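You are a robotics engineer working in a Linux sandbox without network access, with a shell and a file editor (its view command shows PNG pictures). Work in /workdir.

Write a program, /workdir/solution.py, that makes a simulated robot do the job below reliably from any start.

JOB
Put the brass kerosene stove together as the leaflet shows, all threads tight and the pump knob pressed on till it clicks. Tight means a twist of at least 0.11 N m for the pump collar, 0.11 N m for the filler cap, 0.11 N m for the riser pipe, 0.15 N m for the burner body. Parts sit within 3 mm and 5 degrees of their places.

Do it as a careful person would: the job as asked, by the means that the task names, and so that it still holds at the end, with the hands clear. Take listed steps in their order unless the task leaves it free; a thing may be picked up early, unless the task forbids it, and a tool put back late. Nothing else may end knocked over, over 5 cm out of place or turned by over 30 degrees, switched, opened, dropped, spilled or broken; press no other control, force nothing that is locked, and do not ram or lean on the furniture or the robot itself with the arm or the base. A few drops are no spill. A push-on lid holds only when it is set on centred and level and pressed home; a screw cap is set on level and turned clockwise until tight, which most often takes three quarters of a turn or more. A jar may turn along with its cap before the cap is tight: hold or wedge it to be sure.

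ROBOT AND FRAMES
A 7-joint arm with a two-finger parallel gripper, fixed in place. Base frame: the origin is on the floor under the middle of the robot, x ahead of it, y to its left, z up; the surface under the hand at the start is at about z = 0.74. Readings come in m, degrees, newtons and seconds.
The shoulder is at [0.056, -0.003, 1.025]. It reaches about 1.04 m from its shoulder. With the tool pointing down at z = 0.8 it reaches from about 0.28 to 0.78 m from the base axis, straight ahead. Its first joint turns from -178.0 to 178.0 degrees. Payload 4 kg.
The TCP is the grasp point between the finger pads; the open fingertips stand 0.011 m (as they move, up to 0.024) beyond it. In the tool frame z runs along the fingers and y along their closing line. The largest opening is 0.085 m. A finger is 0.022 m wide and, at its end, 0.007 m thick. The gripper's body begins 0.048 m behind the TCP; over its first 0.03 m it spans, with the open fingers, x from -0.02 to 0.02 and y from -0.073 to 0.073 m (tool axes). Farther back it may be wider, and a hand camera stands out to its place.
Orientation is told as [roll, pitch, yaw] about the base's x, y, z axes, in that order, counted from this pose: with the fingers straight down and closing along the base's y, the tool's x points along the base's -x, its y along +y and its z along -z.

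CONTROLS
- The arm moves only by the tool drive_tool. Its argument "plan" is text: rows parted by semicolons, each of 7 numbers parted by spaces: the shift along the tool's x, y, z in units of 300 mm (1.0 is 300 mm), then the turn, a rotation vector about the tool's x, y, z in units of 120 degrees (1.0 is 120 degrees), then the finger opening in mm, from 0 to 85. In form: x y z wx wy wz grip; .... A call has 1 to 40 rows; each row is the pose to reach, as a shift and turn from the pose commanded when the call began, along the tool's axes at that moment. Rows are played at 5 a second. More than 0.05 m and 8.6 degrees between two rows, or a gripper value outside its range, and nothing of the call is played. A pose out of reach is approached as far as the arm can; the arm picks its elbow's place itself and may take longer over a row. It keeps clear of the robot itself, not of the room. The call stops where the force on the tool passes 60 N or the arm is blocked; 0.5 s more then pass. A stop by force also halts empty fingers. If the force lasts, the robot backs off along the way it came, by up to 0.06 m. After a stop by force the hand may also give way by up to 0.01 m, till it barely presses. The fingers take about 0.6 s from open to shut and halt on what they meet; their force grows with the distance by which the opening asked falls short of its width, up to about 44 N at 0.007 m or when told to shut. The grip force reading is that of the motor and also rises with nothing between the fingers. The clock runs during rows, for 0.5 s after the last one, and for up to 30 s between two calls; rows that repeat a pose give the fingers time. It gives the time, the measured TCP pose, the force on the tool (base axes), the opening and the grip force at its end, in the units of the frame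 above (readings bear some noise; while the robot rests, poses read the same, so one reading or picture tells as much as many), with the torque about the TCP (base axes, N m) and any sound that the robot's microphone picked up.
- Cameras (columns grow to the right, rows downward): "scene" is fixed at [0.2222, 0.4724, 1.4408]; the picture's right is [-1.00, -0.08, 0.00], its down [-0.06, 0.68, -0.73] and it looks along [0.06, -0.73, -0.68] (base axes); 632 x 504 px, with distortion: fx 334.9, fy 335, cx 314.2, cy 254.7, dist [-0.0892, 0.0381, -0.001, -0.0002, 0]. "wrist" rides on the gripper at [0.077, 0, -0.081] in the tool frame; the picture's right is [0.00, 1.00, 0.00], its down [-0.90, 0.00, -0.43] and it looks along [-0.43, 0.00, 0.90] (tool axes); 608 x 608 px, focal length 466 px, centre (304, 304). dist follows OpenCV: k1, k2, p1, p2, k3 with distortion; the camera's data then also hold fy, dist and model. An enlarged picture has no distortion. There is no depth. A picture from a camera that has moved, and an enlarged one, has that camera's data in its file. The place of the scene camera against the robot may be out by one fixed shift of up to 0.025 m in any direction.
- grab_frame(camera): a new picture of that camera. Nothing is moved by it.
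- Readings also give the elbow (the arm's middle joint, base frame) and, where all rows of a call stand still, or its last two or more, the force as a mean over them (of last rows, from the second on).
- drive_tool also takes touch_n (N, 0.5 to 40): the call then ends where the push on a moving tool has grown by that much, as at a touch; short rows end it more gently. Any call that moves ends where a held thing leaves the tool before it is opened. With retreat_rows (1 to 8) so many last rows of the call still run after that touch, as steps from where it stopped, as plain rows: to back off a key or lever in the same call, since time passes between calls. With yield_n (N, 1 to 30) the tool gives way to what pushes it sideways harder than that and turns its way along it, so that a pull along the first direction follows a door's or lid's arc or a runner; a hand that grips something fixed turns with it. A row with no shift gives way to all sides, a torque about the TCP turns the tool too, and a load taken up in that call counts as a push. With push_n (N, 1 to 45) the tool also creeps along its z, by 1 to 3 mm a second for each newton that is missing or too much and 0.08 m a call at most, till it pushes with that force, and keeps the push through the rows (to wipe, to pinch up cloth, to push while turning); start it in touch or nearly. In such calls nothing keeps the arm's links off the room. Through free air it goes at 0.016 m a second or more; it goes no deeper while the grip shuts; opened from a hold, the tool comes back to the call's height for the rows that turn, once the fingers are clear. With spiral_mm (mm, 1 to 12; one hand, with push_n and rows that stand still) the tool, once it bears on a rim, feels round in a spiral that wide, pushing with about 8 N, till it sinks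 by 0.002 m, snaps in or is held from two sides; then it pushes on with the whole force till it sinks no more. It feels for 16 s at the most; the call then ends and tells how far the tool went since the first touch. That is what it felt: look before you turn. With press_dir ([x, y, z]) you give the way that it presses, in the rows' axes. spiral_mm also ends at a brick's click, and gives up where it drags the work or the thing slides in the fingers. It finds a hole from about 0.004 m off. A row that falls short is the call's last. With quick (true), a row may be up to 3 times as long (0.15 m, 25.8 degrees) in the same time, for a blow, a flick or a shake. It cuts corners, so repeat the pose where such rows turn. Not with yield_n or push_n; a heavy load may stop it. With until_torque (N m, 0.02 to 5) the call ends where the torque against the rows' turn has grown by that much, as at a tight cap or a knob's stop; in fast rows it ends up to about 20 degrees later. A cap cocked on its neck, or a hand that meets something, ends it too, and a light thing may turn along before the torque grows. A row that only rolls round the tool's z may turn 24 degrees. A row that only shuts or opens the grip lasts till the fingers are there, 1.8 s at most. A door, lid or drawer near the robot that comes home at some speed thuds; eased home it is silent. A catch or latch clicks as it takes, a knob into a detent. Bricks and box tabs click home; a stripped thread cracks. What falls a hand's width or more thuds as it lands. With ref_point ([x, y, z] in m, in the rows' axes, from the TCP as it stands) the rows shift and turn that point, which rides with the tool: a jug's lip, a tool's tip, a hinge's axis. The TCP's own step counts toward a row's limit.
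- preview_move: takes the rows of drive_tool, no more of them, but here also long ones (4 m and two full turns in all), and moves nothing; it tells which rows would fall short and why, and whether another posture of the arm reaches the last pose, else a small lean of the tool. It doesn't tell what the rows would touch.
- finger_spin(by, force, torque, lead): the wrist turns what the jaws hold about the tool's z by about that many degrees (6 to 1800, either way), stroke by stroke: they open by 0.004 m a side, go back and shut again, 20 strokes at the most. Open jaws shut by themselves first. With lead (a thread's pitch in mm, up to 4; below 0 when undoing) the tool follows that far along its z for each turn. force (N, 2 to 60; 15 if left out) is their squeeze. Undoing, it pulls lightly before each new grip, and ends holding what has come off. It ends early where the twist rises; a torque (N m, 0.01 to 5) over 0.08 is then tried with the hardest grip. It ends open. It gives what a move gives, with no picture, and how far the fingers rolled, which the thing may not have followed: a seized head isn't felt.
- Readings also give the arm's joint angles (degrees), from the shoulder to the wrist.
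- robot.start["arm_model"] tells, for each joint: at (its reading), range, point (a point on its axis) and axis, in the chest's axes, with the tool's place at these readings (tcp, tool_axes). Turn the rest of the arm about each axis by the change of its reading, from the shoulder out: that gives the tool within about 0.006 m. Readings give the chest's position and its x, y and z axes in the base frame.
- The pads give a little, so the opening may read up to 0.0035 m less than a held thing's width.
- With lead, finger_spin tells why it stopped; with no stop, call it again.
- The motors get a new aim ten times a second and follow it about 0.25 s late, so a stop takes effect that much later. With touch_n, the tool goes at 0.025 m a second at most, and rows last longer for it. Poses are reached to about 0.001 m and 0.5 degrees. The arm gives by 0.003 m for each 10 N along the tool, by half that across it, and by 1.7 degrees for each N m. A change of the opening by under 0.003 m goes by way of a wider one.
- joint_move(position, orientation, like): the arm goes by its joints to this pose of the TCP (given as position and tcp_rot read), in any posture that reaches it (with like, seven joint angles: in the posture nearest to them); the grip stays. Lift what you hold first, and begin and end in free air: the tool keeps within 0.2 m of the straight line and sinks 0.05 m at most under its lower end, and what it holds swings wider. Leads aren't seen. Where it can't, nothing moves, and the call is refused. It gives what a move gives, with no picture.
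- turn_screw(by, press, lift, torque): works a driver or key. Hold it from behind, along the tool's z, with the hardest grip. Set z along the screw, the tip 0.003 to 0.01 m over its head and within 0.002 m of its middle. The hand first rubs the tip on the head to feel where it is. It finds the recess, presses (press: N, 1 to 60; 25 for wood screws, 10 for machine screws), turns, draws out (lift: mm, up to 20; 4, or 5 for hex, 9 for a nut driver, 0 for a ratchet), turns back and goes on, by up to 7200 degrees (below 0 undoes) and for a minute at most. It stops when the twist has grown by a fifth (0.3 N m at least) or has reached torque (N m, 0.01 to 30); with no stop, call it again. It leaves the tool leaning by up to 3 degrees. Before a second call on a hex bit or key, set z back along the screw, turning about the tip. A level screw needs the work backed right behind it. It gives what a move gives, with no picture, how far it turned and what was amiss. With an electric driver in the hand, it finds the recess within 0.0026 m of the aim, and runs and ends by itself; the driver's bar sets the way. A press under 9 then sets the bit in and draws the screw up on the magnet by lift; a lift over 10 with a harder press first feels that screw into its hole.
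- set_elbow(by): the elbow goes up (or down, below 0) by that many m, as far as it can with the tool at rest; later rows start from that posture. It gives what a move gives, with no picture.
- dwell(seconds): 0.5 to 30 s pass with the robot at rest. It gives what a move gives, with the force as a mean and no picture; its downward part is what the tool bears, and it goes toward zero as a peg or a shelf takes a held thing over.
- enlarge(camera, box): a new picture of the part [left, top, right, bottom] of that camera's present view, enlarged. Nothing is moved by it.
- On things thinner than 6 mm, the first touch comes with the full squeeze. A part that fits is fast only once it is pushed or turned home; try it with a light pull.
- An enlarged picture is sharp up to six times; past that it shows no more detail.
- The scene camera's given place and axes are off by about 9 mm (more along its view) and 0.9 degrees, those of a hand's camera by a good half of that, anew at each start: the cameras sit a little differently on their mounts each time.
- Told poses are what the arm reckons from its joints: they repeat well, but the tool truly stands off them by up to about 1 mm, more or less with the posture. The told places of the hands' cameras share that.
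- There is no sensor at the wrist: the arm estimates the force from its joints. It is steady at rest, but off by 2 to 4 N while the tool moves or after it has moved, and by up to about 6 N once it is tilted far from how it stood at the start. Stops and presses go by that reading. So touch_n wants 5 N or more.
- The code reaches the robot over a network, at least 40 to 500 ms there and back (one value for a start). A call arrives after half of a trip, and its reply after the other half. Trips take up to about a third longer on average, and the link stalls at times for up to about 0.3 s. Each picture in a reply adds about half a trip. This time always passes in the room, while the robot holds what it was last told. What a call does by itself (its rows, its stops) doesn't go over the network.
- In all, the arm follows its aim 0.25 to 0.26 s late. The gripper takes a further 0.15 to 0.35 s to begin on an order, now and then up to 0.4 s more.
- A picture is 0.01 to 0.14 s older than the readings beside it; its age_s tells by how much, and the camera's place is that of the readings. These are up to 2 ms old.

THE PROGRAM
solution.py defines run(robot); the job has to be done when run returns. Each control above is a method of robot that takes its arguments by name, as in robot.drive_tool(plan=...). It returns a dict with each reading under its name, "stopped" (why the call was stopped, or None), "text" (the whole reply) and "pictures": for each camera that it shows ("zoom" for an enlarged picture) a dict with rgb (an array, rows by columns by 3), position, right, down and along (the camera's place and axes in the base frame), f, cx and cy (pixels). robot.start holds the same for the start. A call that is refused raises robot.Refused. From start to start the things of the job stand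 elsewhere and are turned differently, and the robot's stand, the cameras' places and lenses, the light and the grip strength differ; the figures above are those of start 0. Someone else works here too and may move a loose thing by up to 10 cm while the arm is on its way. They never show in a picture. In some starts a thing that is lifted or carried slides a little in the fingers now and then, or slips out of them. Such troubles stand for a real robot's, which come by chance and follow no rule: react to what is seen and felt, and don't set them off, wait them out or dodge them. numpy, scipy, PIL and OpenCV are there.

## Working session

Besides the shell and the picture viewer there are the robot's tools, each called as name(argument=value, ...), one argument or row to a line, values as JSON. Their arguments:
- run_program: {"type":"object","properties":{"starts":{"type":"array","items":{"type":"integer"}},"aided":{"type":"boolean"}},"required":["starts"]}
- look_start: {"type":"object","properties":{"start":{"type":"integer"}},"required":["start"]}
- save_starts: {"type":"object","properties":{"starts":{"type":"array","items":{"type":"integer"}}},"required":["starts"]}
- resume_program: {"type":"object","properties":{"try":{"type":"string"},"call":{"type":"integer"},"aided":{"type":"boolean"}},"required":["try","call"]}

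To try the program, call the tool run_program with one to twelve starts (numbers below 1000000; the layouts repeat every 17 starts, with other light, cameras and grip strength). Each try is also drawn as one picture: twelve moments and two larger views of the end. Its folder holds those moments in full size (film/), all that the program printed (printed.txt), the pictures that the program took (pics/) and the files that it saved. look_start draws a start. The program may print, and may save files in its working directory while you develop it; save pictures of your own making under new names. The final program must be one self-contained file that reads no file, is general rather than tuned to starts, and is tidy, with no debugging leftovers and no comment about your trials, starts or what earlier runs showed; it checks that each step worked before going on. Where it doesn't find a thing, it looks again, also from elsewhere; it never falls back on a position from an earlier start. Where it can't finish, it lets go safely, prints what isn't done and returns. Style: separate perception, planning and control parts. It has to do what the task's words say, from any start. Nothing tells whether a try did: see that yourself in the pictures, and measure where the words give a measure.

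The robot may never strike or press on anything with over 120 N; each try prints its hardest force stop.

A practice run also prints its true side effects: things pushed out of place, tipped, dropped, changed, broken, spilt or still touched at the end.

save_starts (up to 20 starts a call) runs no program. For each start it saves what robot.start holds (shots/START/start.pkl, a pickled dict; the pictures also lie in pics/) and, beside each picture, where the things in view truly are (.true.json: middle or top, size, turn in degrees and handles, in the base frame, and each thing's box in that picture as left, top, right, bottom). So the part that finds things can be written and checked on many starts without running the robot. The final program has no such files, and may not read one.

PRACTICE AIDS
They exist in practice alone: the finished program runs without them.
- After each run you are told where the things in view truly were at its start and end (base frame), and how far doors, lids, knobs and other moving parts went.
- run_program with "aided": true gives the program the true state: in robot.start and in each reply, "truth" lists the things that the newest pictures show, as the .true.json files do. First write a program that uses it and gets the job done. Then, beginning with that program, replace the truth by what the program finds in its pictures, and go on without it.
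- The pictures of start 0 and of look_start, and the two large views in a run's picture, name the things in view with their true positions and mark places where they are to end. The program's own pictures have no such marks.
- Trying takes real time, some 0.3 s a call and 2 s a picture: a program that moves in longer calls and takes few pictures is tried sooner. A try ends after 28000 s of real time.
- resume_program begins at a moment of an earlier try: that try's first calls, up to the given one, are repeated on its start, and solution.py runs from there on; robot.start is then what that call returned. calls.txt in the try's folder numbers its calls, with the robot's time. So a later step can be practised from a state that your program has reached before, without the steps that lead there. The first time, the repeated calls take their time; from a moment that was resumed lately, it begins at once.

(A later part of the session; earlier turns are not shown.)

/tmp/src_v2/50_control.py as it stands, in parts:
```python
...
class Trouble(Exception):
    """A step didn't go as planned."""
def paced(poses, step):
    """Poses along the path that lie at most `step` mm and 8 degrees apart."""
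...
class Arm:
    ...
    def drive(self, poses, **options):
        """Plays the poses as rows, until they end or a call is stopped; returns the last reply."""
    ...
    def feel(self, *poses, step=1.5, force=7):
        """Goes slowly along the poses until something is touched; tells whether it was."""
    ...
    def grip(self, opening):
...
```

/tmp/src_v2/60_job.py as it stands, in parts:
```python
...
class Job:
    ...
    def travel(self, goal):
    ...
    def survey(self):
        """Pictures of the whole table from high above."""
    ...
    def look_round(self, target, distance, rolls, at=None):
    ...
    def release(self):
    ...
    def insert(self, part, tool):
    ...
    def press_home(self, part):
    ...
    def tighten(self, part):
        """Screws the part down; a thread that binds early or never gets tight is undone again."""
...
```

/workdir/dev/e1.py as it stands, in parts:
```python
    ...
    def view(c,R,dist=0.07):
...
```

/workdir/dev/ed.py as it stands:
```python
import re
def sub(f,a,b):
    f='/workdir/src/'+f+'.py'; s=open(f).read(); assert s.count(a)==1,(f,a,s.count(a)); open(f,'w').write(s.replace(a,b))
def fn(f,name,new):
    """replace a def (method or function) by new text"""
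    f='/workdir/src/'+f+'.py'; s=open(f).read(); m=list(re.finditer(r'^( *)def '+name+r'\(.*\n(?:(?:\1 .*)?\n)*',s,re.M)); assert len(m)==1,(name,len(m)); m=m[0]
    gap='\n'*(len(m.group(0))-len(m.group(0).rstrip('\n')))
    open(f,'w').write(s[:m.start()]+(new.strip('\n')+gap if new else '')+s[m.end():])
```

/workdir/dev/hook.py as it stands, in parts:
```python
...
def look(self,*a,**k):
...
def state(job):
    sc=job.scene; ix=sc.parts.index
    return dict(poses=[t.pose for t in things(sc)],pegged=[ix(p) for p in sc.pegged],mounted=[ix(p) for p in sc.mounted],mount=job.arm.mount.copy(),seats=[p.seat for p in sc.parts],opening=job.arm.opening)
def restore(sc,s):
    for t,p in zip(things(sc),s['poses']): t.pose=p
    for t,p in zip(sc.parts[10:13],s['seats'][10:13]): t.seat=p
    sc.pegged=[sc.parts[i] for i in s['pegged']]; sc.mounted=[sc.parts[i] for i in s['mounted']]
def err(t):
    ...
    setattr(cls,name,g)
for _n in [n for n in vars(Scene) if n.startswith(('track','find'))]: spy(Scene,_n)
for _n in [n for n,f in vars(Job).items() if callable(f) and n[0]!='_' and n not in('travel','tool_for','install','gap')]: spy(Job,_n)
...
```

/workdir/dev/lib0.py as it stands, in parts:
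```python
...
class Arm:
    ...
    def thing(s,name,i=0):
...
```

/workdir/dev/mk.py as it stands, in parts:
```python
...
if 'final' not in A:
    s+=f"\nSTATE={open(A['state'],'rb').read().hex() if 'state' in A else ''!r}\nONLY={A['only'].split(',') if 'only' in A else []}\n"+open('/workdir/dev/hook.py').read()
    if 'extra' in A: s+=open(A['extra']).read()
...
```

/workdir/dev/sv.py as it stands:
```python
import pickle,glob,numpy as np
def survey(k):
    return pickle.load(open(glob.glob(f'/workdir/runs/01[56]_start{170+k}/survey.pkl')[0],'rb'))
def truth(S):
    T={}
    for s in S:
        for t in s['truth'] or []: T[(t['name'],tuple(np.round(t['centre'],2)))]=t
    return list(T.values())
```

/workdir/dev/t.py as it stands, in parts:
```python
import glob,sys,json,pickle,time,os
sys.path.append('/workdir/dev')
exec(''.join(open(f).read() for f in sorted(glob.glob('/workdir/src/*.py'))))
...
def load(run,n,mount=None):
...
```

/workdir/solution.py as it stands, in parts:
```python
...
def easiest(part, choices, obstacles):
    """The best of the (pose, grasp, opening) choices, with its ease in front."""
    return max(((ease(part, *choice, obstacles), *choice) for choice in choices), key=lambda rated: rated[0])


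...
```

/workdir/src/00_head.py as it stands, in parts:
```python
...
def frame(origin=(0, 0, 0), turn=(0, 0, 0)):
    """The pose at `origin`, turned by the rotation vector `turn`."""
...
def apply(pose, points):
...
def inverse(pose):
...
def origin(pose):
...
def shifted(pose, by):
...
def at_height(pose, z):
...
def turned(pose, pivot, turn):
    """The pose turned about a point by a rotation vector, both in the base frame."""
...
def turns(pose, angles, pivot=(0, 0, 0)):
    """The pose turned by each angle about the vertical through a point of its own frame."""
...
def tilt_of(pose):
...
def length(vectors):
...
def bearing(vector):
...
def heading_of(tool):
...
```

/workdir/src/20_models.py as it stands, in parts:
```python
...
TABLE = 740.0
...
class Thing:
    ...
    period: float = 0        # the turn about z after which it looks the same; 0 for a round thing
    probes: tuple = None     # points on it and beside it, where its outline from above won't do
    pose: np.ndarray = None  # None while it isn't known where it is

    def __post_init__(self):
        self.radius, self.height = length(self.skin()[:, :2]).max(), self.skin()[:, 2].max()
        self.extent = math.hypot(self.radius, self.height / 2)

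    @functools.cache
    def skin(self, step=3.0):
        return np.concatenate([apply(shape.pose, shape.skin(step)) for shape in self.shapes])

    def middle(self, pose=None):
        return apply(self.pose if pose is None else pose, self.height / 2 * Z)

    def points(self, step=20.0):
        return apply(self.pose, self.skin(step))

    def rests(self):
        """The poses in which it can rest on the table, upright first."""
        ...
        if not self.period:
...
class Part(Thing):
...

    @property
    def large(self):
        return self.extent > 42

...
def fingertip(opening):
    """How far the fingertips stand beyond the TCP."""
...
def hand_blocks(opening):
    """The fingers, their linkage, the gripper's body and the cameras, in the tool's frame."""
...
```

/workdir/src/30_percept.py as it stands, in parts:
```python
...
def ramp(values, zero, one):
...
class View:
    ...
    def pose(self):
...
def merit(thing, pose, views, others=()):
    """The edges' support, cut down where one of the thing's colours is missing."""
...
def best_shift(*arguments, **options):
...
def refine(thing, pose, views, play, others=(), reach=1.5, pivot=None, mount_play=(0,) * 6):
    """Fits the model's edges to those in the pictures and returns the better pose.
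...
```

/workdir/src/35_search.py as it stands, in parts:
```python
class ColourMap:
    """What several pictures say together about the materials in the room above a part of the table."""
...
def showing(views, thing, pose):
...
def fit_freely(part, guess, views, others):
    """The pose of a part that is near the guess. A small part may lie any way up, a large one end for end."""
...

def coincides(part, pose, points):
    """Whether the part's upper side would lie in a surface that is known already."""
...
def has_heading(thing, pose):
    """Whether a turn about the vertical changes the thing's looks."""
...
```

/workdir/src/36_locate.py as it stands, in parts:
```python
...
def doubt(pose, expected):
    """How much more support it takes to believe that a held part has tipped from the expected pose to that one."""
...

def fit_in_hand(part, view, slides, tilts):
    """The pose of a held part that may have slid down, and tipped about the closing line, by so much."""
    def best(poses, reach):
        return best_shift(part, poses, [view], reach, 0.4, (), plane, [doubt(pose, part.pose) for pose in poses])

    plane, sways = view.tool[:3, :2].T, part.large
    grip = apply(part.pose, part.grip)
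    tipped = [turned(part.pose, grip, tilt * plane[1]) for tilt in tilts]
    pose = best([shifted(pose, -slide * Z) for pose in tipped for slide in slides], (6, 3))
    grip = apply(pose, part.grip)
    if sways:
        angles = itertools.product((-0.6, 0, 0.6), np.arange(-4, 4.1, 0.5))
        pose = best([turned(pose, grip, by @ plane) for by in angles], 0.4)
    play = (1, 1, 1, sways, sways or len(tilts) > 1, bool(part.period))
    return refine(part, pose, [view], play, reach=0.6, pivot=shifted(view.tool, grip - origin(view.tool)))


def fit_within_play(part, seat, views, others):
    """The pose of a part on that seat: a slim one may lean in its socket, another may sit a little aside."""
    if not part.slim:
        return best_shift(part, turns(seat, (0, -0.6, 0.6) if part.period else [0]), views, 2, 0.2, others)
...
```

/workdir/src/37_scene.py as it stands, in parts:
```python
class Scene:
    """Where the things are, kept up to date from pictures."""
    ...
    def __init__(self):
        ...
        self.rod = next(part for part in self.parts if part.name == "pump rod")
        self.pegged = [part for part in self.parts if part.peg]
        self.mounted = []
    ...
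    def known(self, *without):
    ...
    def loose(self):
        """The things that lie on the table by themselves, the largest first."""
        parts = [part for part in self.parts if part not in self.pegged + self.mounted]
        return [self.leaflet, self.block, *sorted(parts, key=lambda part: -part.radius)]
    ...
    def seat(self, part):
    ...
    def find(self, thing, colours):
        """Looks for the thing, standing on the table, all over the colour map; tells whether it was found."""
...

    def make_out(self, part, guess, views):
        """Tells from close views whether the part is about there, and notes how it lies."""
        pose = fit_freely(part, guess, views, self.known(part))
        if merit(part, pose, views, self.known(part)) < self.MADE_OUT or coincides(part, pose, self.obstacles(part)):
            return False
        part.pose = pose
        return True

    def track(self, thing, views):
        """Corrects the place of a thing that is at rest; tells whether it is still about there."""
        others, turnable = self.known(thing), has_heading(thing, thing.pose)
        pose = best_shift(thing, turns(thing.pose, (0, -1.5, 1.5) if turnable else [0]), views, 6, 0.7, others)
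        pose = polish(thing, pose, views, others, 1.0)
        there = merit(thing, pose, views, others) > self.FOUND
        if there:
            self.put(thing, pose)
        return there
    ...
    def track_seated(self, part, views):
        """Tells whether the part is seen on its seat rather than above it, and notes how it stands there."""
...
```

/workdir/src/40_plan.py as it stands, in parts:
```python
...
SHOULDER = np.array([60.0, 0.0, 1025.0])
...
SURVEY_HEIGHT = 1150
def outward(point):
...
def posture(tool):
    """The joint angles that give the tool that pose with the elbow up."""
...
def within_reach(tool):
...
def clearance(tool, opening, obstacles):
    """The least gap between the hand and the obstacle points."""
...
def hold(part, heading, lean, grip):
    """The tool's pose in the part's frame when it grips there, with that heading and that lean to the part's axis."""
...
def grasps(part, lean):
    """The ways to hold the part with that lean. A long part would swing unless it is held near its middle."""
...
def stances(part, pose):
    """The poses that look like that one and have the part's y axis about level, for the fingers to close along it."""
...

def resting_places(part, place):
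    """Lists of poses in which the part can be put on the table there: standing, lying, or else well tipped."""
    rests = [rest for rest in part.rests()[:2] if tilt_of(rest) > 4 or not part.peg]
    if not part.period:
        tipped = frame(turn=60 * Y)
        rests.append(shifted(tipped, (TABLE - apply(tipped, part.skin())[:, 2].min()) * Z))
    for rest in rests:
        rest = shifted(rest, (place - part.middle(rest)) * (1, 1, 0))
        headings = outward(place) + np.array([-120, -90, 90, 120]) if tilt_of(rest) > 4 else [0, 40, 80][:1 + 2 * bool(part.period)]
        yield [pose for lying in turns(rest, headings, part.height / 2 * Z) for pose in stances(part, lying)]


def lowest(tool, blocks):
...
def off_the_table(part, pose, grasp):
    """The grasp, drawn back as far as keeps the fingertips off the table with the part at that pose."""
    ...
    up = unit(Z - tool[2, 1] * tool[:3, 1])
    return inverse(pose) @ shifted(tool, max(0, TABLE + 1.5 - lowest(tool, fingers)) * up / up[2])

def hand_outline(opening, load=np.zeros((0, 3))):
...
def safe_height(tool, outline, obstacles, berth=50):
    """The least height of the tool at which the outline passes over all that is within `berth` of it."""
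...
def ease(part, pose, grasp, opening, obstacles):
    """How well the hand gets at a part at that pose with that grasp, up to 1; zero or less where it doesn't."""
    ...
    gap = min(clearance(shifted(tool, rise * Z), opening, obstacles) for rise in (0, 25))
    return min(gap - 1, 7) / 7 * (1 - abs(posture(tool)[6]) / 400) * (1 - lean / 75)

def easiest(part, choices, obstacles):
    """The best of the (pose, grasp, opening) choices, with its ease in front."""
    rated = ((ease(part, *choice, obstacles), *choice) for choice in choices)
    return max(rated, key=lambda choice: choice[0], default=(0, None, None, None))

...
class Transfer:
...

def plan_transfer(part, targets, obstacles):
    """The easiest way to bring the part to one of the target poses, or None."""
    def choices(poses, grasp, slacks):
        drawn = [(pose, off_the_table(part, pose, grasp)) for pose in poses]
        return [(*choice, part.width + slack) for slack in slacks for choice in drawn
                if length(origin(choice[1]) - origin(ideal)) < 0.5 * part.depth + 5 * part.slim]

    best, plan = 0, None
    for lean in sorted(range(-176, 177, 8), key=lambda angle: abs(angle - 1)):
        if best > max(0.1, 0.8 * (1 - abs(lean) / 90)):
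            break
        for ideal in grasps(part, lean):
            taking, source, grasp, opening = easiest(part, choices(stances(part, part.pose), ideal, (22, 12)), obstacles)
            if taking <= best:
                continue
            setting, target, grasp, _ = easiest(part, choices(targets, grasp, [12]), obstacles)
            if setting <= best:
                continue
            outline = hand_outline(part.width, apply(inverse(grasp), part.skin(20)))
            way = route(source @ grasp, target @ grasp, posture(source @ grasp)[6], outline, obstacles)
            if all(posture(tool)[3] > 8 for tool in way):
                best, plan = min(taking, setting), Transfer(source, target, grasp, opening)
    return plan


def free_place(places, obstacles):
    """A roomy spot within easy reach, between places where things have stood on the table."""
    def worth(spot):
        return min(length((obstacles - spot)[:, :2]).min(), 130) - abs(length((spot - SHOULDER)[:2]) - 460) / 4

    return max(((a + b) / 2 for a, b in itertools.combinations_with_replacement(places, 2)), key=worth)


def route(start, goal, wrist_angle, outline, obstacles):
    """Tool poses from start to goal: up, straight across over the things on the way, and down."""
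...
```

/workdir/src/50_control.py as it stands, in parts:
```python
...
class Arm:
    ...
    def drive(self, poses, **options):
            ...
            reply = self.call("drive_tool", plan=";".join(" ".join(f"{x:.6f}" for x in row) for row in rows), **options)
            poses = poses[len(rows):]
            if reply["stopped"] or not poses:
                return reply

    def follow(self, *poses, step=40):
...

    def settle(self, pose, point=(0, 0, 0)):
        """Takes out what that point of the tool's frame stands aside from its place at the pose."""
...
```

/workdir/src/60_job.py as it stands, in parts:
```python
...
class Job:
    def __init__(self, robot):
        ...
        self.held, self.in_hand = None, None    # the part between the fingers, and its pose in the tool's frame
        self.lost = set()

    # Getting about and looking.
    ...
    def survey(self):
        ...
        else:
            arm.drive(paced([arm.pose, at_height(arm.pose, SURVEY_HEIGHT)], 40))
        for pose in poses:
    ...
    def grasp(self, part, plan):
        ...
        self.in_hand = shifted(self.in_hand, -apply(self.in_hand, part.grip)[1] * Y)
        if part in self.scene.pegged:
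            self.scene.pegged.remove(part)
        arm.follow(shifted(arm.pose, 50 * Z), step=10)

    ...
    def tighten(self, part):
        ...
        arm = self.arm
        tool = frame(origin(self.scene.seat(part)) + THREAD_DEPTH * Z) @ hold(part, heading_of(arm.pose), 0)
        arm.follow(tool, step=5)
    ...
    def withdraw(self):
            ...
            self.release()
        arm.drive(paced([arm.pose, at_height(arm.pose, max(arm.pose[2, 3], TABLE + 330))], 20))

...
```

```bash
cd /workdir && export OMP_NUM_THREADS=1 && cat > /tmp/e.py <<'EOF'
import sys; sys.path.append('/workdir/dev')
from ed import *
fn('40_plan','plan_transfer','''
def plan_transfer(part, targets, obstacles):
    """The easiest way to bring the part to one of the target poses, or None."""
    def choices(poses, grasp, slacks):
        return [(pose, off_the_table(part, pose, grasp), part.width + slack) for slack in slacks for pose in poses]

    best, plan, sources = 0, None, stances(part, part.pose)
    for lean in sorted(range(-176, 177, 8), key=lambda angle: abs(angle - 1)):
        if best > max(0.1, 0.8 * (1 - abs(lean) / 90)):
            break
        for grasp in grasps(part, lean):
            taking, source, grasp, opening = easiest(part, choices(sources, grasp, (22, 12, 7)), obstacles)
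            if taking <= best:
                continue
            setting, target, grasp, _ = easiest(part, choices(targets, grasp, [12]), obstacles)
            if setting <= best:
                continue
            outline = hand_outline(part.width, apply(inverse(grasp), part.skin(20)))
            way = route(source @ grasp, target @ grasp, posture(source @ grasp)[6], outline, obstacles)
            if all(posture(tool)[3] > 8 for tool in way):
                best, plan = min(taking, setting), Transfer(source, target, grasp, opening)
    return plan


def choose_transfer(part, scene):
    """To its seat if that can be done in one go; else to a free place on the table, where it will lie better."""
    obstacles = scene.obstacles(part)
    if plan := plan_transfer(part, stances(part, scene.seat(part)), obstacles):
        return plan, True
    plans = (plan_transfer(part, targets, obstacles) for targets in resting_places(part, free_place(scene, part)))
    return next(filter(None, plans), None), False
''')
sub('40_plan','''    rated = ((ease(part, *choice, obstacles), *choice) for choice in choices)
    return max(rated, key=lambda choice: choice[0], default=(0, None, None, None))''','''    return max(((ease(part, *choice, obstacles), *choice) for choice in choices), key=lambda rated: rated[0])''')
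sub('40_plan','TABLE + 1.5 - lowest','TABLE + 1 - lowest')
sub('40_plan','''    return min(gap - 1, 7) / 7 *''','''    return min(gap - 1, (opening - part.width) / 2 + 1, 7) / 7 *''')
fn('40_plan','free_place','''
def free_place(scene, part):
    """A roomy spot within easy reach, well between places where things have stood on the table."""
    def worth(spot):
        return min(length((obstacles - spot)[:, :2]).min(), 130) - abs(length((spot - SHOULDER)[:2]) - 480) / 4

    obstacles = scene.obstacles(part)[::5]
    return max((sum(places) / 3 for places in itertools.combinations_with_replacement(scene.places, 3)), key=worth)
''')
EOF
python3 /tmp/e.py; cat > dev/p2.py <<'EOF'
"""planner on random rests"""
exec(open('/workdir/dev/t.py').read())
def chord(p,g):
    if p.period: return 99
    sk=p.skin(1.0); zs=np.unique(sk[abs(length(sk[:,:2])-p.width/2)<1.3,2].round()); loc=apply(inverse(g),np.outer(zs,Z)); tip=fingertip(p.width)
    return ((abs(loc[:,0])<11)&(loc[:,2]<tip)&(loc[:,2]>tip-37)).sum()
def chain(p,sc):
    out=''
    for step in range(4):
        pl,direct=choose_transfer(p,sc)
        if pl is None: return out+' NONE'
        l=lambda T: round((180-tilt_of(T))*np.sign(T[2,0]+1e-6))
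        out+=f' [{l(pl.source@pl.grasp)}>{l(pl.target@pl.grasp)} c{chord(p,pl.grasp)}'+(']' if direct else f' t{tilt_of(pl.target):.0f}]')
        if direct: return out
        p.pose=pl.target
        if abs(tilt_of(p.pose)-60)<1: p.pose=shifted(frame(turn=bearing(p.pose[:3,2])*Z)@p.rests()[1],p.middle()*(1,1,0))
    return out+' LOOP'
def layout(k,i):
    sc=Scene(); TH=[sc.tank,sc.block,sc.leaflet,*sc.parts]
    for t,q in zip(TH,pickle.load(open(f'dev/cal/scene{k}.pkl','rb'))): t.pose=q
    sc.places=[origin(t.pose) for t in sc.loose() if t.pose is not None]
    for q in sc.parts[:i]: q.pose=sc.seat(q)
    return sc
if __name__=='__main__' and sys.argv[1:2]!=['real']:
  for k in map(int,sys.argv[1:]):
    rng=np.random.default_rng(k)
    for i in rng.choice(13,5,replace=False):
        sc=layout(k,i); p=sc.parts[i]; a=origin(p.pose); R=p.rests()[1:]; R=R[:1] if p.peg else R; tree=KDTree(sc.obstacles(p)[:,:2]); t0=time.time()
        while 1:
            c=a+rng.random()*(origin(sc.tank.pose)-a)+rng.normal(0,40,3); p.pose=shifted(frame(turn=rng.random()*360*Z)@R[rng.integers(len(R))],c*(1,1,0))
            d=tree.query(p.points(3)[:,:2])[0].min()
            if d>3: break
        print(k,p.name,f't{tilt_of(p.pose):.0f} gap{d:.0f} r{length((p.middle()-SHOULDER)[:2]):.0f}',chain(p,sc),f'{time.time()-t0:.0f}s',flush=True)
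else:
  for k in map(int,sys.argv[2:]):
    for f in sorted(glob.glob(f'runs/026_start{k}/fit*.pkl')):
        i=int(f.split('fit')[1][:-4]); sc=layout(k,i); p=sc.parts[i]; p.pose=pickle.load(open(f,'rb')); t0=time.time()
        d=KDTree(sc.obstacles(p)).query(p.points(3))[0].min()
        print(k,i,p.name,f't{tilt_of(p.pose):.0f} z{p.middle()[2]-740:.0f} gap{d:.0f} r{length((p.middle()-SHOULDER)[:2]):.0f}',chain(p,sc),f'{time.time()-t0:.0f}s',flush=True)
EOF
(timeout 550 python3 dev/p2.py real 1 2 6 > /tmp/a.txt 2>&1 &  timeout 550 python3 dev/p2.py real 7 10 11 > /tmp/b.txt 2>&1; wait); cat /tmp/a.txt /tmp/b.txt
```

```text
1 10 stove leg t90 z5 gap10 r385  [-46>48 c0] 3s
1 11 stove leg t90 z4 gap2 r624  [-39>56 c0] 1s
1 12 stove leg t64 z43 gap1 r474  [25>-10 c22 t90] [43>-48 c0] 18s
1 4 spirit cup t1 z77 gap1 r455  [8>8 c5] 7s
1 5 burner body t143 z21 gap9 r585  NONE 16s
1 7 flame cap t10 z96 gap0 r480  NONE 55s
1 9 pump knob t73 z12 gap129 r416  [-41>32 c8] 1s
2 0 filler cap t180 z10 gap21 r634  [52>-38 c8 t91] [27>-64 c6] 17s
2 1 riser pipe t89 z59 gap1 r529  [-10>-2 c8 t90] [43>-48 c3] 9s
2 11 stove leg t90 z5 gap49 r399  [-43>48 c0] 3s
2 12 stove leg t90 z5 gap52 r399  [-43>48 c2] 3s
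2 5 burner body t1 z91 gap0 r489  [16>16 c7] 9s
2 7 flame cap t179 z13 gap19 r398  [-45>47 c10 t90] [43>-48 c8] 22s
2 9 pump knob t70 z12 gap51 r566  [34>-40 c3] 1s
6 1 riser pipe t88 z12 gap1 r481  [21>6 c8 t90] [43>-48 c3] 7s
6 10 stove leg t90 z5 gap39 r376  [22>10 c0 t90] [43>-48 c0] 12s
6 11 stove leg t90 z5 gap3 r470  [43>-48 c2] 5s
6 13 pan ring t29 z50 gap0 r523  [-13>16 c99] 0s
6 2 pump rod t0 z116 gap3 r420  [0>0 c21] 1s
6 4 spirit cup t77 z24 gap2 r364  [23>-56 c5] 1s
6 5 burner body t63 z17 gap132 r537  [-41>24 c6] 2s
6 6 burner thimble t31 z15 gap0 r326  [16>-24 c10] 3s
7 1 riser pipe t88 z59 gap1 r514  [-10>-2 c8 t90] [43>-48 c3] 9s
7 11 stove leg t108 z29 gap2 r397  [-34>-10 c22 t90] [43>-48 c0] 9s
7 12 stove leg t90 z5 gap4 r423  [26>-64 c9] 5s
7 13 pan ring t10 z83 gap0 r481  NONE 6s
7 3 pump collar t12 z77 gap2 r500  [-12>0 c7] 4s
7 6 burner thimble t180 z68 gap0 r383  [-60>31 c15 t90] [51>-40 c4] 30s
7 9 pump knob t77 z12 gap4 r427  [-40>40 c3] 2s
10 10 stove leg t107 z28 gap1 r511  [55>-56 c27] 2s
10 11 stove leg t90 z5 gap4 r508  [43>-48 c0] 3s
10 3 pump collar t90 z15 gap22 r515  [43>-48 c4] 2s
10 5 burner body t142 z21 gap10 r580  [-14>63 c7 t66] [27>-40 c7] 15s
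10 7 flame cap t180 z12 gap192 r380  [-44>47 c9 t90] [43>-48 c8] 14s
10 8 wind shield t90 z30 gap37 r522  [-28>64 c8] 3s
11 0 filler cap t90 z15 gap27 r379  [-33>64 c3] 2s
11 1 riser pipe t89 z12 gap23 r501  [31>-64 c5] 1s
11 10 stove leg t90 z5 gap2 r428  [46>-48 c0] 3s
11 11 stove leg t90 z5 gap27 r285  [-46>-43 c0 t90] [43>-48 c0] 14s
11 12 stove leg t90 z53 gap0 r384  [14>10 c22 t90] [43>-48 c0] 27s
11 3 pump collar t166 z74 gap1 r407  [-43>46 c8 t91] [44>-48 c4] 28s
11 5 burner body t142 z21 gap33 r606  [57>-22 c7 t66] [27>-40 c7] 8s
11 9 pump knob t180 z14 gap73 r278  [-44>63 c5 t73] [-42>32 c5] 18s
```

```bash
cd /workdir && export OMP_NUM_THREADS=1 && cat > /tmp/e.py <<'EOF'
import sys; sys.path.append('/workdir/dev')
from ed import *
fn('40_plan','ease','''
def bite(part, grasp):
    """Over what length the pads touch the part."""
    x, _, z = apply(inverse(grasp), part.waist()).T
    return np.count_nonzero((np.abs(x) < 11) & (np.abs(z - fingertip(part.width) + 15) < 15))


def ease(part, pose, grasp, opening, obstacles):
    """How well the hand gets at a part at that pose with that grasp, up to 1; zero or less where it doesn't."""
    tool, firm = pose @ grasp, ramp(bite(part, grasp), 2, min(9, len(part.waist())))
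    lean = 180 - tilt_of(tool)
    if lean > 68 or not firm or not within_reach(tool) or lowest(tool, hand_blocks(opening)[4:]) < TABLE + 8:
        return 0
    outline = hand_outline(opening, apply(inverse(grasp), part.skin(20)))
    if not within_reach(at_height(tool, max(safe_height(tool, outline, obstacles), tool[2, 3] + part.entry + 35))):
        return 0
    gap = min((opening - part.width) / 2 + 2, *(clearance(shifted(tool, z * Z), opening, obstacles) for z in (0, 25)))
    return firm * min(gap - 1, 7) / 7 * (1 - abs(posture(tool)[6]) / 400) * (1 - lean / 75) * (1 - abs(tool[2, 1]))
''')
sub('20_models','''    @property
    def large(self):''','''    @functools.cache
    def waist(self):
        """Points 1 mm apart on the upright line through the grip, where the part is as wide as at the grip."""
        skin = self.skin(1.0)
        heights = skin[:, 2] if self.period else skin[np.abs(length(skin[:, :2]) - self.width / 2) < 1.3, 2]
        return self.grip * (1, 1, 0) + np.outer(np.unique(heights.round()), Z)

    @property
    def large(self):''')
EOF
python3 /tmp/e.py; (timeout 550 python3 dev/p2.py real 1 2 6 > /tmp/a.txt 2>&1 &  timeout 550 python3 dev/p2.py real 7 10 11 > /tmp/b.txt 2>&1; wait); cat /tmp/a.txt /tmp/b.txt | cut -d' ' -f1,2,4-
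```

```text
1 10 leg t90 z5 gap10 r385  [26>-64 c9] 2s
1 11 leg t90 z4 gap2 r624  [-18>-18 c11 t90] [42>-48 c8] 7s
1 12 leg t64 z43 gap1 r474  [25>-10 c22 t90] [42>-48 c8] 18s
1 4 cup t1 z77 gap1 r455  [8>8 c5] 8s
1 5 body t143 z21 gap9 r585  NONE 16s
1 7 cap t10 z96 gap0 r480  NONE 58s
1 9 knob t73 z12 gap129 r416  [-41>32 c8] 1s
2 0 cap t180 z10 gap21 r634  [52>-37 c8 t91] [43>-48 c7] 20s
2 1 pipe t89 z59 gap1 r529  [-10>-2 c8 t90] [42>-48 c8] 10s
2 11 leg t90 z5 gap49 r399  [-34>56 c9] 2s
2 12 leg t90 z5 gap52 r399  [-42>48 c9] 2s
2 5 body t1 z91 gap0 r489  [16>16 c7] 10s
2 7 cap t179 z13 gap19 r398  [-45>46 c10 t90] [42>-48 c9] 25s
2 9 knob t70 z12 gap51 r566  [23>-48 c8] 2s
6 1 pipe t88 z12 gap1 r481  [21>6 c8 t90] [42>-48 c8] 7s
6 10 leg t90 z5 gap39 r376  [10>2 c22 t90] [34>-56 c8] 12s
6 11 leg t90 z5 gap3 r470  [42>-48 c9] 4s
6 13 ring t29 z50 gap0 r523  [-13>16 c99] 0s
6 2 rod t0 z116 gap3 r420  [0>0 c21] 1s
6 4 cup t77 z24 gap2 r364  [23>-56 c5] 2s
6 5 body t63 z17 gap132 r537  [23>-40 c7] 3s
6 6 thimble t31 z15 gap0 r326  [16>-24 c10] 3s
7 1 pipe t88 z59 gap1 r514  [-10>-2 c8 t90] [42>-48 c8] 9s
7 11 leg t108 z29 gap2 r397  [-34>-10 c22 t90] [42>-48 c8] 8s
7 12 leg t90 z5 gap4 r423  [26>-64 c9] 2s
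7 13 ring t10 z83 gap0 r481  NONE 6s
7 3 collar t12 z77 gap2 r500  [-12>0 c7] 8s
7 6 thimble t180 z68 gap0 r383  [-60>30 c15 t90] [50>-40 c7] 30s
7 9 knob t77 z12 gap4 r427  [-23>56 c8] 4s
10 10 leg t107 z28 gap1 r511  [48>-64 c25] 2s
10 11 leg t90 z5 gap4 r508  [34>-56 c8] 2s
10 3 collar t90 z15 gap22 r515  [34>-56 c7] 2s
10 5 body t142 z21 gap10 r580  [-14>63 c7 t66] [-34>32 c7] 21s
10 7 cap t180 z12 gap192 r380  [-44>47 c9 t90] [42>-48 c9] 15s
10 8 shield t90 z30 gap37 r522  [-28>64 c8] 3s
11 0 cap t90 z15 gap27 r379  [-33>64 c3] 2s
11 1 pipe t89 z12 gap23 r501  [31>-64 c5] 2s
11 10 leg t90 z5 gap2 r428  [26>-64 c11] 7s
11 11 leg t90 z5 gap27 r285  NONE 14s
11 12 leg t90 z53 gap0 r384  [14>10 c22 t90] [34>-56 c8] 29s
11 3 collar t166 z74 gap1 r407  [-43>45 c8 t91] [43>-48 c7] 35s
11 5 body t142 z21 gap33 r606  [57>-22 c7 t66] [26>-40 c7] 11s
11 9 knob t180 z14 gap73 r278  [-44>63 c5 t73] [-41>32 c8] 27s
```

```bash
cd /workdir && export OMP_NUM_THREADS=1 && cat > /tmp/e.py <<'EOF'
import sys; sys.path.append('/workdir/dev')
from ed import *
fn('40_plan','resting_places','''
def resting_places(part, place):
    """Lists of poses in which the part can be put on the table there, the more upright ones first."""
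    rests = [rest for rest in part.rests() if has_heading(part, rest) or not part.peg]
    if not part.period:
        tipped = frame(turn=60 * Y)
        rests.insert(2, shifted(tipped, (TABLE - apply(tipped, part.skin())[:, 2].min()) * Z))
    for rest in rests:
        rest = shifted(rest, (place - part.middle(rest)) * (1, 1, 0))
        headings = outward(place) + np.array([-120, -90, 90, 120] if has_heading(part, rest) else [0])
        yield [pose for lying in turns(rest, headings, part.height / 2 * Z) for pose in stances(part, lying)]
''')
# ---- control
sub('50_control','''            poses = poses[len(rows):]
''','''            poses = poses[len(rows):]
            if "left the tool" in (reply["stopped"] or ""):
                raise Trouble("the part slipped from the fingers")
''')
# ---- scene
fn('37_scene','make_out','''
    def make_out(self, part, guess, views):
        """Tells from close views whether the part is about there, and notes how it lies."""
        others = self.known(part)
        pose = fit_freely(part, guess, views, others)
        there = (len(showing(views, part, pose)) > 1 and merit(part, pose, views, others) > self.MADE_OUT
                 and not coincides(part, pose, self.obstacles(part)))
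        if there:
            part.pose = settled(part, pose)
        return there
''')
sub('35_search','''def coincides(''','''def settled(part, pose):
    """The pose, brought exactly onto the table if the part seems to touch that."""
    above = apply(pose, part.skin())[:, 2].min() - TABLE
    return shifted(pose, -above * Z) if above < 2.5 else pose


def coincides(''')
# ---- job
sub('60_job','''        self.lost = set()
''','''        self.whereabouts = []                   # the likeliest poses of the part at hand, once it has gone astray
''')
fn('60_job','search','''
    def colour_maps(self, thing):
        """Ever wider looks for a thing: round its last place, round the tank, and all over the table."""
        tank = self.scene.tank
        places = [(*other.middle()[:2], TABLE) for other in (thing, tank) if other.pose is not None]
        for place, rolls in zip(np.array(places), ((-120, 0, 120), (140, 50, -50, -140))):
            if views := self.look_round(place, 400, rolls):
                yield ColourMap(views, place, 300)
        if not self.held:
            yield ColourMap(self.survey(), tank.middle(), 600)

    def look_closely(self, part, guess):
        middle = part.middle(guess)
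        views = self.look_round(middle, 260, (-80, 0, 80), middle + (part.extent + 10) * np.vstack([np.eye(3), -np.eye(3)]))
        return len(views) > 1 and self.scene.make_out(part, guess, views)

    def search(self, thing):
        """Finds a thing anew. The tank and the peg block may have been moved; a part may also have fallen."""
        scene = self.scene
        if thing in scene.parts:
            suspects = (pose for colours in self.colour_maps(thing) for pose in scene.suspects(thing, colours)[:3])
            guesses, self.whereabouts = itertools.chain(self.whereabouts, suspects), []
            found = any(self.look_closely(thing, guess) for guess in guesses)
        else:
            found = any(scene.find(thing, colours) for colours in self.colour_maps(thing))
        if not found:
            raise Trouble(f"the {thing.name} isn't to be seen")
''')
EOF
python3 /tmp/e.py; grep -n "left the tool" runs/025*/log.txt runs/024*/log.txt | cut -c1-330 | head -14
```

```text
runs/025_start13/log.txt:144:107    . drive  377.4 [422.2 318.6 817.2] [  -0.1   -0.2 -169.9] F [-0.1  0.1 -1.7] w 0.0 j [ -1. -31.] ['stopped in row 6: the held thing left the tool']
runs/025_start13/log.txt:145:107 TROUBLE in grasp the hand didn't get there: stopped in row 6: the held thing left the tool; the commanded pose is now the measured one
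runs/025_start13/log.txt:146:107 TROUBLE in fetch the hand didn't get there: stopped in row 6: the held thing left the tool; the commanded pose is now the measured one
runs/025_start13/log.txt:343:239    . drive  804.2 [504.8 339.5 957.1] [  -0.3    0.2 -143.4] F [-2.6  2.1  0. ] w 0.0 j [-8. -4.] ['heard: thud', 'stopped in row 14: the held thing left the tool']
runs/025_start13/log.txt:344:239 TROUBLE in aim the hand didn't get there: stopped in row 14: the held thing left the tool; the commanded pose is now the measured one
runs/025_start13/log.txt:345:239 TROUBLE in insert the hand didn't get there: stopped in row 14: the held thing left the tool; the commanded pose is now the measured one
runs/025_start4/log.txt:243:176    . drive  665.8 [653.1 159.2 918.5] [   0.4   24.3 -161.2] F [-0.4  1.  -0.4] w 0.0 j [-6.  1.] ['heard: thud', 'stopped in row 14: the held thing left the tool']
runs/025_start4/log.txt:244:176 TROUBLE in aim the hand didn't get there: stopped in row 14: the held thing left the tool; the commanded pose is now the measured one
runs/025_start4/log.txt:245:176 TROUBLE in insert the hand didn't get there: stopped in row 14: the held thing left the tool; the commanded pose is now the measured one
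runs/025_start4/log.txt:313:228    . drive {'touch_n': 7} 847.4 [707.3 -63.4 793.5] [  0.1   8.2 171. ] F [-0.6  0.8 -1.5] w 0.0 j [ 5. -1.] ['stopped in row 1: the held thing left the tool']
```

```bash
cd /workdir && grep -n "def \|whereabouts\|self.lost" src/60_job.py && grep -n "left the tool" src/*.py; grep -n "def settled\|def resting_places\|def choose_transfer\|def free_place\|def bite" src/*.py
```

```text
4:    def __init__(self, robot):
7:        self.whereabouts = []                   # the likeliest poses of the part at hand, once it has gone astray
11:    def travel(self, goal):
20:    def survey(self):
34:    def look_round(self, target, distance, rolls, at=None):
41:    def get_ready(self):
58:    def colour_maps(self, thing):
68:    def look_closely(self, part, guess):
73:    def search(self, thing):
78:            guesses, self.whereabouts = itertools.chain(self.whereabouts, suspects), []
87:    def choose_transfer(self, part):
103:    def approach(self, part):
108:            if again or part.pose is None or part in self.lost:
110:                self.lost.discard(part)
120:    def grasp(self, part, plan):
135:    def fetch(self, part):
145:    def set_down(self, tool):
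151:    def release(self):
158:    def tool_for(self, foot):
166:    def aim(self, part, put):
187:    def lower(self, part):
208:    def gap(self, part):
212:    def insert(self, part, tool):
225:    def press_home(self, part):
232:    def tighten(self, part):
243:    def inspect(self, part):
251:    def back_off(self, part):
262:        self.lost.add(part)
264:    def install(self, part):
279:    def withdraw(self):
288:def run(robot):
src/50_control.py:59:            if "left the tool" in (reply["stopped"] or ""):
src/35_search.py:128:def settled(part, pose):
src/40_plan.py:86:def resting_places(part, place):
src/40_plan.py:123:def bite(part, grasp):
src/40_plan.py:178:def choose_transfer(part, scene):
src/40_plan.py:187:def free_place(scene, part):
src/60_job.py:87:    def choose_transfer(self, part):
```

```bash
cd /workdir && export OMP_NUM_THREADS=1 && cat > /tmp/e.py <<'EOF'
import sys; sys.path.append('/workdir/dev')
from ed import *
sub('60_job','''        self.whereabouts = []                   # the likeliest poses of the part at hand, once it has gone astray
''','''        self.last_rest = None                   # where the part at hand was last known to be at rest
''')
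fn('60_job','look_closely','''
    def look_closely(self, part, guess):
        room = part.middle(guess) + (part.extent + 10) * np.array([X, Y, Z, -X, -Y, -Z])
        views = self.look_round(part.middle(guess), 260, (-80, 0, 80), room)
        return len(views) > 1 and self.scene.make_out(part, guess, views)
''')
fn('60_job','search','''
    def search(self, thing, guesses=()):
        """Finds a thing anew. The tank and the peg block may have been moved; a part may also have fallen."""
        scene = self.scene
        if thing in scene.parts:
            suspects = (pose for colours in self.colour_maps(thing) for pose in scene.suspects(thing, colours)[:3])
            found = any(self.look_closely(thing, guess) for guess in itertools.chain(guesses, suspects))
        else:
            found = any(scene.find(thing, colours) for colours in self.colour_maps(thing))
        if not found:
            raise Trouble(f"the {thing.name} isn't to be seen")
''')
fn('60_job','choose_transfer','')
fn('60_job','approach','''
    def approach(self, part):
        """Brings the open hand over the part and makes sure that it is there; returns what is planned for it."""
        arm, scene = self.arm, self.scene
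        thing = scene.block if part in scene.pegged else part
        for again in range(3):
            if again or part.pose is None:
                self.search(thing)
            self.last_rest, plan = part.pose, choose_transfer(part, scene)
            if not plan:
                raise Trouble(f"the hand can't get at the {part.name}")
            arm.opening = plan.opening
            self.travel(shifted(plan.source @ plan.grasp, 50 * Z))
            if scene.track(thing, [arm.look(), arm.look(part.points())]):
                plan.source = part.pose @ inverse(self.last_rest) @ plan.source
                return plan
        raise Trouble(f"the {part.name} isn't where it seemed to be")
''')
sub('60_job','''        if part in self.scene.pegged:
            self.scene.pegged.remove(part)
''','''        self.scene.pegged.discard(part)
''')
fn('60_job','fetch','''
    def fetch(self, part):
        """Takes the part so that it can go on its seat; returns the tool's pose for that."""
        for _ in range(4):
            plan = self.approach(part)
            self.grasp(part, plan)
            if part.is_at(self.scene.seat(part), plan.target):
                return plan.target @ plan.grasp
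            self.set_down(plan.target @ plan.grasp)
            self.search(part, [part.pose])
        raise Trouble(f"the {part.name} won't stand up")
''')
fn('60_job','set_down','''
    def set_down(self, tool):
        part = self.held
        self.travel(shifted(tool, 35 * Z))
        self.arm.feel(shifted(tool, -3 * Z))
        self.release()
        self.last_rest = part.pose
        self.arm.rise(45)

    def put_aside(self, part):
        """Sets the held part down on the table, as nearly at rest as the grasp allows."""
        obstacles, grasp = self.scene.obstacles(part), inverse(self.in_hand)
        for targets in resting_places(part, free_place(self.scene, part)):
            choices = [(pose, off_the_table(part, pose, grasp), part.width + 12) for pose in targets]
            rating, target, drawn_back, _ = easiest(part, choices, obstacles)
            if rating > 0:
                return self.set_down(target @ drawn_back)
        raise Trouble(f"there is no place to put the {part.name} down")
''')
sub('60_job','hold(part, heading_of(arm.pose), 0)','hold(part, heading_of(arm.pose), 0, part.grip)')
fn('60_job','inspect','''
    def inspect(self, part):
        arm, scene = self.arm, self.scene
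        if not (scene.track_seated(part, [arm.look(part.points())])
                or scene.track_seated(part, self.look_round(part.middle(), 230, (-60, 60), part.points()))):
            raise Trouble(f"the {part.name} isn't seen on its seat")

    def put_on(self, part):
        """A thread is checked by its turns and its torque, the knob by its click, any other part by a look."""
        self.insert(part, self.fetch(part))
        if part.clicks:
            self.press_home(part)
        self.release()
        if part.twist:
            self.tighten(part)
        self.arm.rise(45)
        if part.fastened:
            part.pose = self.scene.seat(part)
        else:
            self.inspect(part)
''')
fn('60_job','back_off','''
    # Getting over troubles.

    def recover(self, part):
        """Gets the hand empty and clear, and finds out where the part is now."""
        arm, scene = self.arm, self.scene
        if self.held and arm.width > 2:
            self.put_aside(part)
        else:
            if self.held:
                self.release()
            arm.grip(max(arm.opening, arm.width + 8))
            arm.rise(40)
        if part in scene.pegged:
            self.search(scene.block)
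            scene.pegged.discard(part)
            self.last_rest = part.pose
        places = [] if self.last_rest is None else [self.last_rest, scene.seat(part)]
        self.search(part, [pose for pose in places if length((part.middle(pose) - part.middle())[:2]) < 25])
        if part.peg and part.is_at(scene.block.pose @ frame(part.peg), part.pose):
            scene.pegged.add(part)
''')
fn('60_job','install','''
    def install(self, part):
        self.last_rest = part.pose
        for again in range(8):
            try:
                if again:
                    self.recover(part)
                if not again or part.fastened or not part.is_at(self.scene.seat(part), part.pose):
                    self.put_on(part)
                self.scene.mounted.append(part)
                return
            except Trouble as trouble:
                print(f"Trouble with the {part.name}: {trouble}.")
        raise Trouble(f"the {part.name} couldn't be put on")
''')
sub('50_control','''    def settle(self''','''    def rise(self, by):
        self.drive(paced([self.pose, shifted(self.pose, by * Z)], 15))

    def settle(self''')
sub('60_job','''        arm.drive(paced([arm.pose, at_height(arm.pose, max(arm.pose[2, 3], TABLE + 330))], 20))''','''        arm.rise(max(TABLE + 330 - arm.pose[2, 3], 0))''')
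sub('60_job','''            arm.drive(paced([arm.pose, at_height(arm.pose, SURVEY_HEIGHT)], 40))''','''            arm.rise(SURVEY_HEIGHT - arm.pose[2, 3])''')
sub('50_control','"the part slipped from the fingers"','"it slipped from the fingers"')
sub('20_models','''    @property
    def large(self):''','''    def is_at(self, place, pose):
        """Whether the part, at that pose, stands upright in that place."""
        return tilt_of(pose) < 4 and length(origin(pose) - origin(place)) < (5 if self.slim else 2.5)

    @property
    def fastened(self):
        return bool(self.twist) or self.clicks

    @property
    def large(self):''')
sub('37_scene','self.pegged = [part for part in self.parts if part.peg]','self.pegged = {part for part in self.parts if part.peg}')
sub('37_scene','if part not in self.pegged + self.mounted]','if part not in (*self.pegged, *self.mounted)]')
sub('37_scene','''        there = merit(thing, pose, views, others) > self.FOUND
        if there:
            self.put''','''        there = merit(thing, pose, views, others) > (self.MADE_OUT if thing in self.parts else self.FOUND)
        if there:
            self.put''')
sub('40_plan','''        return plan, True
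''','''        return plan
''')
sub('40_plan','None), False','None)')
fn('36_locate','fit_in_hand','''
def fit_in_hand(part, view, slides, tilts):
    """The pose of a held part that may have slid down, and tipped about the closing line, by so much."""
    def best(poses, reach):
        return best_shift(part, poses, [view], reach, 0.4, (), plane, [doubt(pose, part.pose) for pose in poses])

    def pinched(pose):
        points = apply(pose, part.waist())
        return points[length(points - apply(view.tool, (fingertip(part.width) - 8) * Z)).argmin()]

    level = frame(turn=heading_of(view.tool) * Z)
    plane, sways = level[:3, :2].T, part.large
    tipped = [turned(part.pose, pinched(part.pose), tilt * plane[1]) for tilt in tilts]
    pose = best([shifted(pose, -slide * Z) for pose in tipped for slide in slides], (6, 3))
    if sways:
        angles = itertools.product((-0.6, 0, 0.6), np.arange(-4, 4.1, 0.5))
        pose = best([turned(pose, pinched(pose), by @ plane) for by in angles], 0.4)
    play = (1, 1, 1, sways, sways or len(tilts) > 1, bool(part.period))
    return refine(part, pose, [view], play, reach=0.6, pivot=shifted(level, pinched(pose)))
''')
import re
for f in ('dev/hook.py','dev/t.py'):
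    s=open(f).read(); s=s.replace("sc.pegged=[sc.parts[i] for i in s['pegged']]","sc.places=s.get('places',[]); sc.pegged={sc.parts[i] for i in s['pegged']}")
    s=s.replace("return dict(poses=","return dict(places=sc.places,poses=").replace("n.startswith(('track','find'))","n.startswith(('track','find','make_out'))"); open(f,'w').write(s)
EOF
python3 /tmp/e.py; cat dev/ev.py dev/lg.sh dev/v.py dev/l3.py; ls dev/cal | head -5; head -30 dev/sv.py; head -20 dev/g3.py dev/a5.py
```

```text
import sys,glob,re,numpy as np
for d in sorted(sum([glob.glob('/workdir/runs/%03d_start%s'%(int(a.split('_')[0]),(a.split('_')+['*'])[1])) for a in sys.argv[1:]],[])):
    L=open(d+'/log.txt').read().split('\n'); print('##',d[14:],'rolled',[int(float(x)) for x in re.findall(r'rolled: ([-\d.]+)',' '.join(L))]); part=''
    for l in L:
        l=re.sub(r' +',' ',l).replace('[ ','[').replace(' ]',']')
        if '=====' in l: part=l.split('= ')[1].rsplit(' ',1)[0]
        m=re.search(r'< track.* d \[([^\]]*)\] sup ([-\d.]+)',l); n=l.split(' ')[0]
        if m:
            dd=np.array(m[1].split(),float)
            if np.hypot(*dd[:2])>3 or abs(dd[2])>3 or float(m[2])<0.42 or 'False' in l: print(' ',re.sub(r'True \[[^\]]*\] | [\d.]+s$|track_?| v\[.*?\]','',l)[:150])
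        elif 'spiral' in l: print(' ',n,part,'spiral',l.split('touch: ')[-1][:60])
        elif re.search('TRUE|TROUBLE|  !| ! |NOTE',l): print(' ',l[:150])
        elif ' . ' in l and re.search(r"heard(?!: snap)|stopped(?! in row \d+: touch|: the twist)|reach",l) and 'set_e' not in l: print(' ',n,part,l[l.index("['"):][:150] if "['" in l else l[-150:])
#!/bin/bash
# lg.sh run from-pattern [all]
f=$(ls -d /workdir/runs/$(printf %03d ${1%_*})_start${1#*_})/log.txt
sed -n "/$2/,\$p" $f | if [ -z "$3" ]; then grep -v "drive  [0-9].*\] $\|\. joint.*\] $\|set_e"; else cat; fi | sed 's/True \[[^]]*\]//; s/  */ /g; s/\[ /[/g; s/ \]/]/g; s/ [0-9.]*s$//' | cut -c1-${W:-200}
exec(open('/workdir/dev/t.py').read())
I=[]; size=int(os.environ.get('S',500))
for a in sys.argv[1:]:
    r,n=a.rstrip('r').split(':'); v=load(r,int(n)); sc=scene_of(v)
    I.append(draw(v,[] if a[-1]=='r' else [(t,t.pose) for t in sc.known()],sc.known(),spacing=9))
show(I,min(len(I),int(os.environ.get('C',3))),size)
"""in-hand fits against truth: l3.py runs names"""
exec(open('/workdir/dev/t.py').read())
import collections
if os.environ.get('X'): exec(open(os.environ['X']).read())
R=collections.defaultdict(list)
for d in sorted(sum([glob.glob('runs/%03d_*'%int(a)) for a in sys.argv[1].split(',')],[])):
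    for l in open(d+'/log.txt'):
        m=re.match(r'(\d+)  < track_held ('+(sys.argv[2] if len(sys.argv)>2 else r'\w+ \w+')+')',l)
        if not m: continue
        v=load(d[5:],int(m[1])); sc=scene_of(v); P=[p for p in sc.parts if p.name==m[2]]; p=min(P,key=lambda p:length((p.middle()-origin(v.tool))[:2]))
        tt=min(v.truth[p.name],key=lambda b:length(np.array(b['centre'])*1000-p.middle()))['tilt']
        if tt>90: continue
        p0=p.pose; T=true_pose(v,p); t0=time.time(); ok=sc.track_held(p,v); Rt=v.tool[:3,:3]; e=(p.middle()-p.middle(T))@Rt*(not p.period); s=support(p,p.pose,[v])[0]
        R[p.name].append([*e,abs(tilt_of(p.pose)-tt),s,time.time()-t0])
        if abs(e[2])>2 or length(e[:2])>2.6 or abs(tilt_of(p.pose)-tt)>1.3 or s<.45: print(d[5:],m[1],p.name,ok,'foot d',(origin(p.pose)-origin(p0))@Rt,'err',e,'tilt %.1f/%d %.2f'%(tilt_of(p.pose),tt,s))
for n,a in R.items(): a=np.array(a); print(f'{n:14s}',len(a),'mean',a.mean(0),'sd',a.std(0)[:3],'min %.2f'%a[:,4].min())
0.npy
1.npy
10.npy
11.npy
12.npy
import pickle,glob,numpy as np
def survey(k):
    return pickle.load(open(glob.glob(f'/workdir/runs/01[56]_start{170+k}/survey.pkl')[0],'rb'))
def truth(S):
    T={}
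    for s in S:
        for t in s['truth'] or []: T[(t['name'],tuple(np.round(t['centre'],2)))]=t
    return list(T.values())
==> dev/g3.py <==
from g0 import *
from mont import mont
D='runs/006_start9/'
S=pickle.load(open(D+'shots.pkl','rb')); F=sorted(glob.glob(D+'pics/*zoom.png'))
ims=[]
for s,f in zip(S,F):
    if not s['tag'].endswith('0') or s['tag'].endswith('40') or s['w']<0.012: continue
    P=load(f); k=6.5
    y,z=np.meshgrid(np.arange(-35,35,1/k)-13.0*np.sign(s['R'][:,1]@P['right'])*-1,np.arange(-35,50,1/k)-8)
    X=s['p']+(y[...,None]*s['R'][:,1]+z[...,None]*s['R'][:,2])/1000
    u=proj(P,np.zeros(6),X).astype(np.float32)
    im=cv2.remap(P['rgb'][:,:,::-1],u[...,0],u[...,1],cv2.INTER_CUBIC); im=(255*(im/255.)**0.6).astype(np.uint8)
    o=im.copy()
    for i in range(0,90,5): cv2.line(o,(int(i*k),0),(int(i*k),999),(0,255,0),1); cv2.line(o,(0,int(i*k)),(999,int(i*k)),(0,255,0),1)
    ims.append(cv2.addWeighted(im,.75,o,.25,0)); print(s['tag'],s['w'],im.shape,[ (t['size'],t['tilt']) for t in s['truth'] if t['name']==s['tag'][:-1]])
ims=ims[:8]
cv2.imwrite('view/a.png',np.vstack([np.hstack(ims[:4]),np.hstack(ims[4:])]))

==> dev/a5.py <==
exec(open('/workdir/dev/t.py').read())
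m0=merit; LOG=[]; ims=[]
def merit(t,p,*a): s=m0(t,p,*a); LOG.append((s,p)); return s
for k,name,show in ((10,'pump knob','pump knob'),(13,'filler cap','pump collar'),(2,'filler cap','pump collar')):
    sc=Scene(); S=survey(k); TR={t['name']:t for t in truth(S)}; t0=time.time()
    M,p=np.load(f'dev/cal/{k}.npy'); V=[View(s['pic'],M,s['tool'],s['w']*1000) for s in S]; sc.tank.pose=p
    cm=ColourMap(V,origin(p),560)
    for t in sc.loose():
        LOG.clear(); sc.find(t,cm)
        if t.name==name: print([(round(float(s),2),origin(p)[:2].round()) for s,p in LOG]); break
    c=np.array(TR[show]['centre'])*1000
    for v in V:
        if v.shows(c[None])[0]: ims.append(cv2.getRectSubPix(v.rgb[:,:,::-1].copy(),(60,60),tuple(v.project(c))))
mont(ims,6,200)
```

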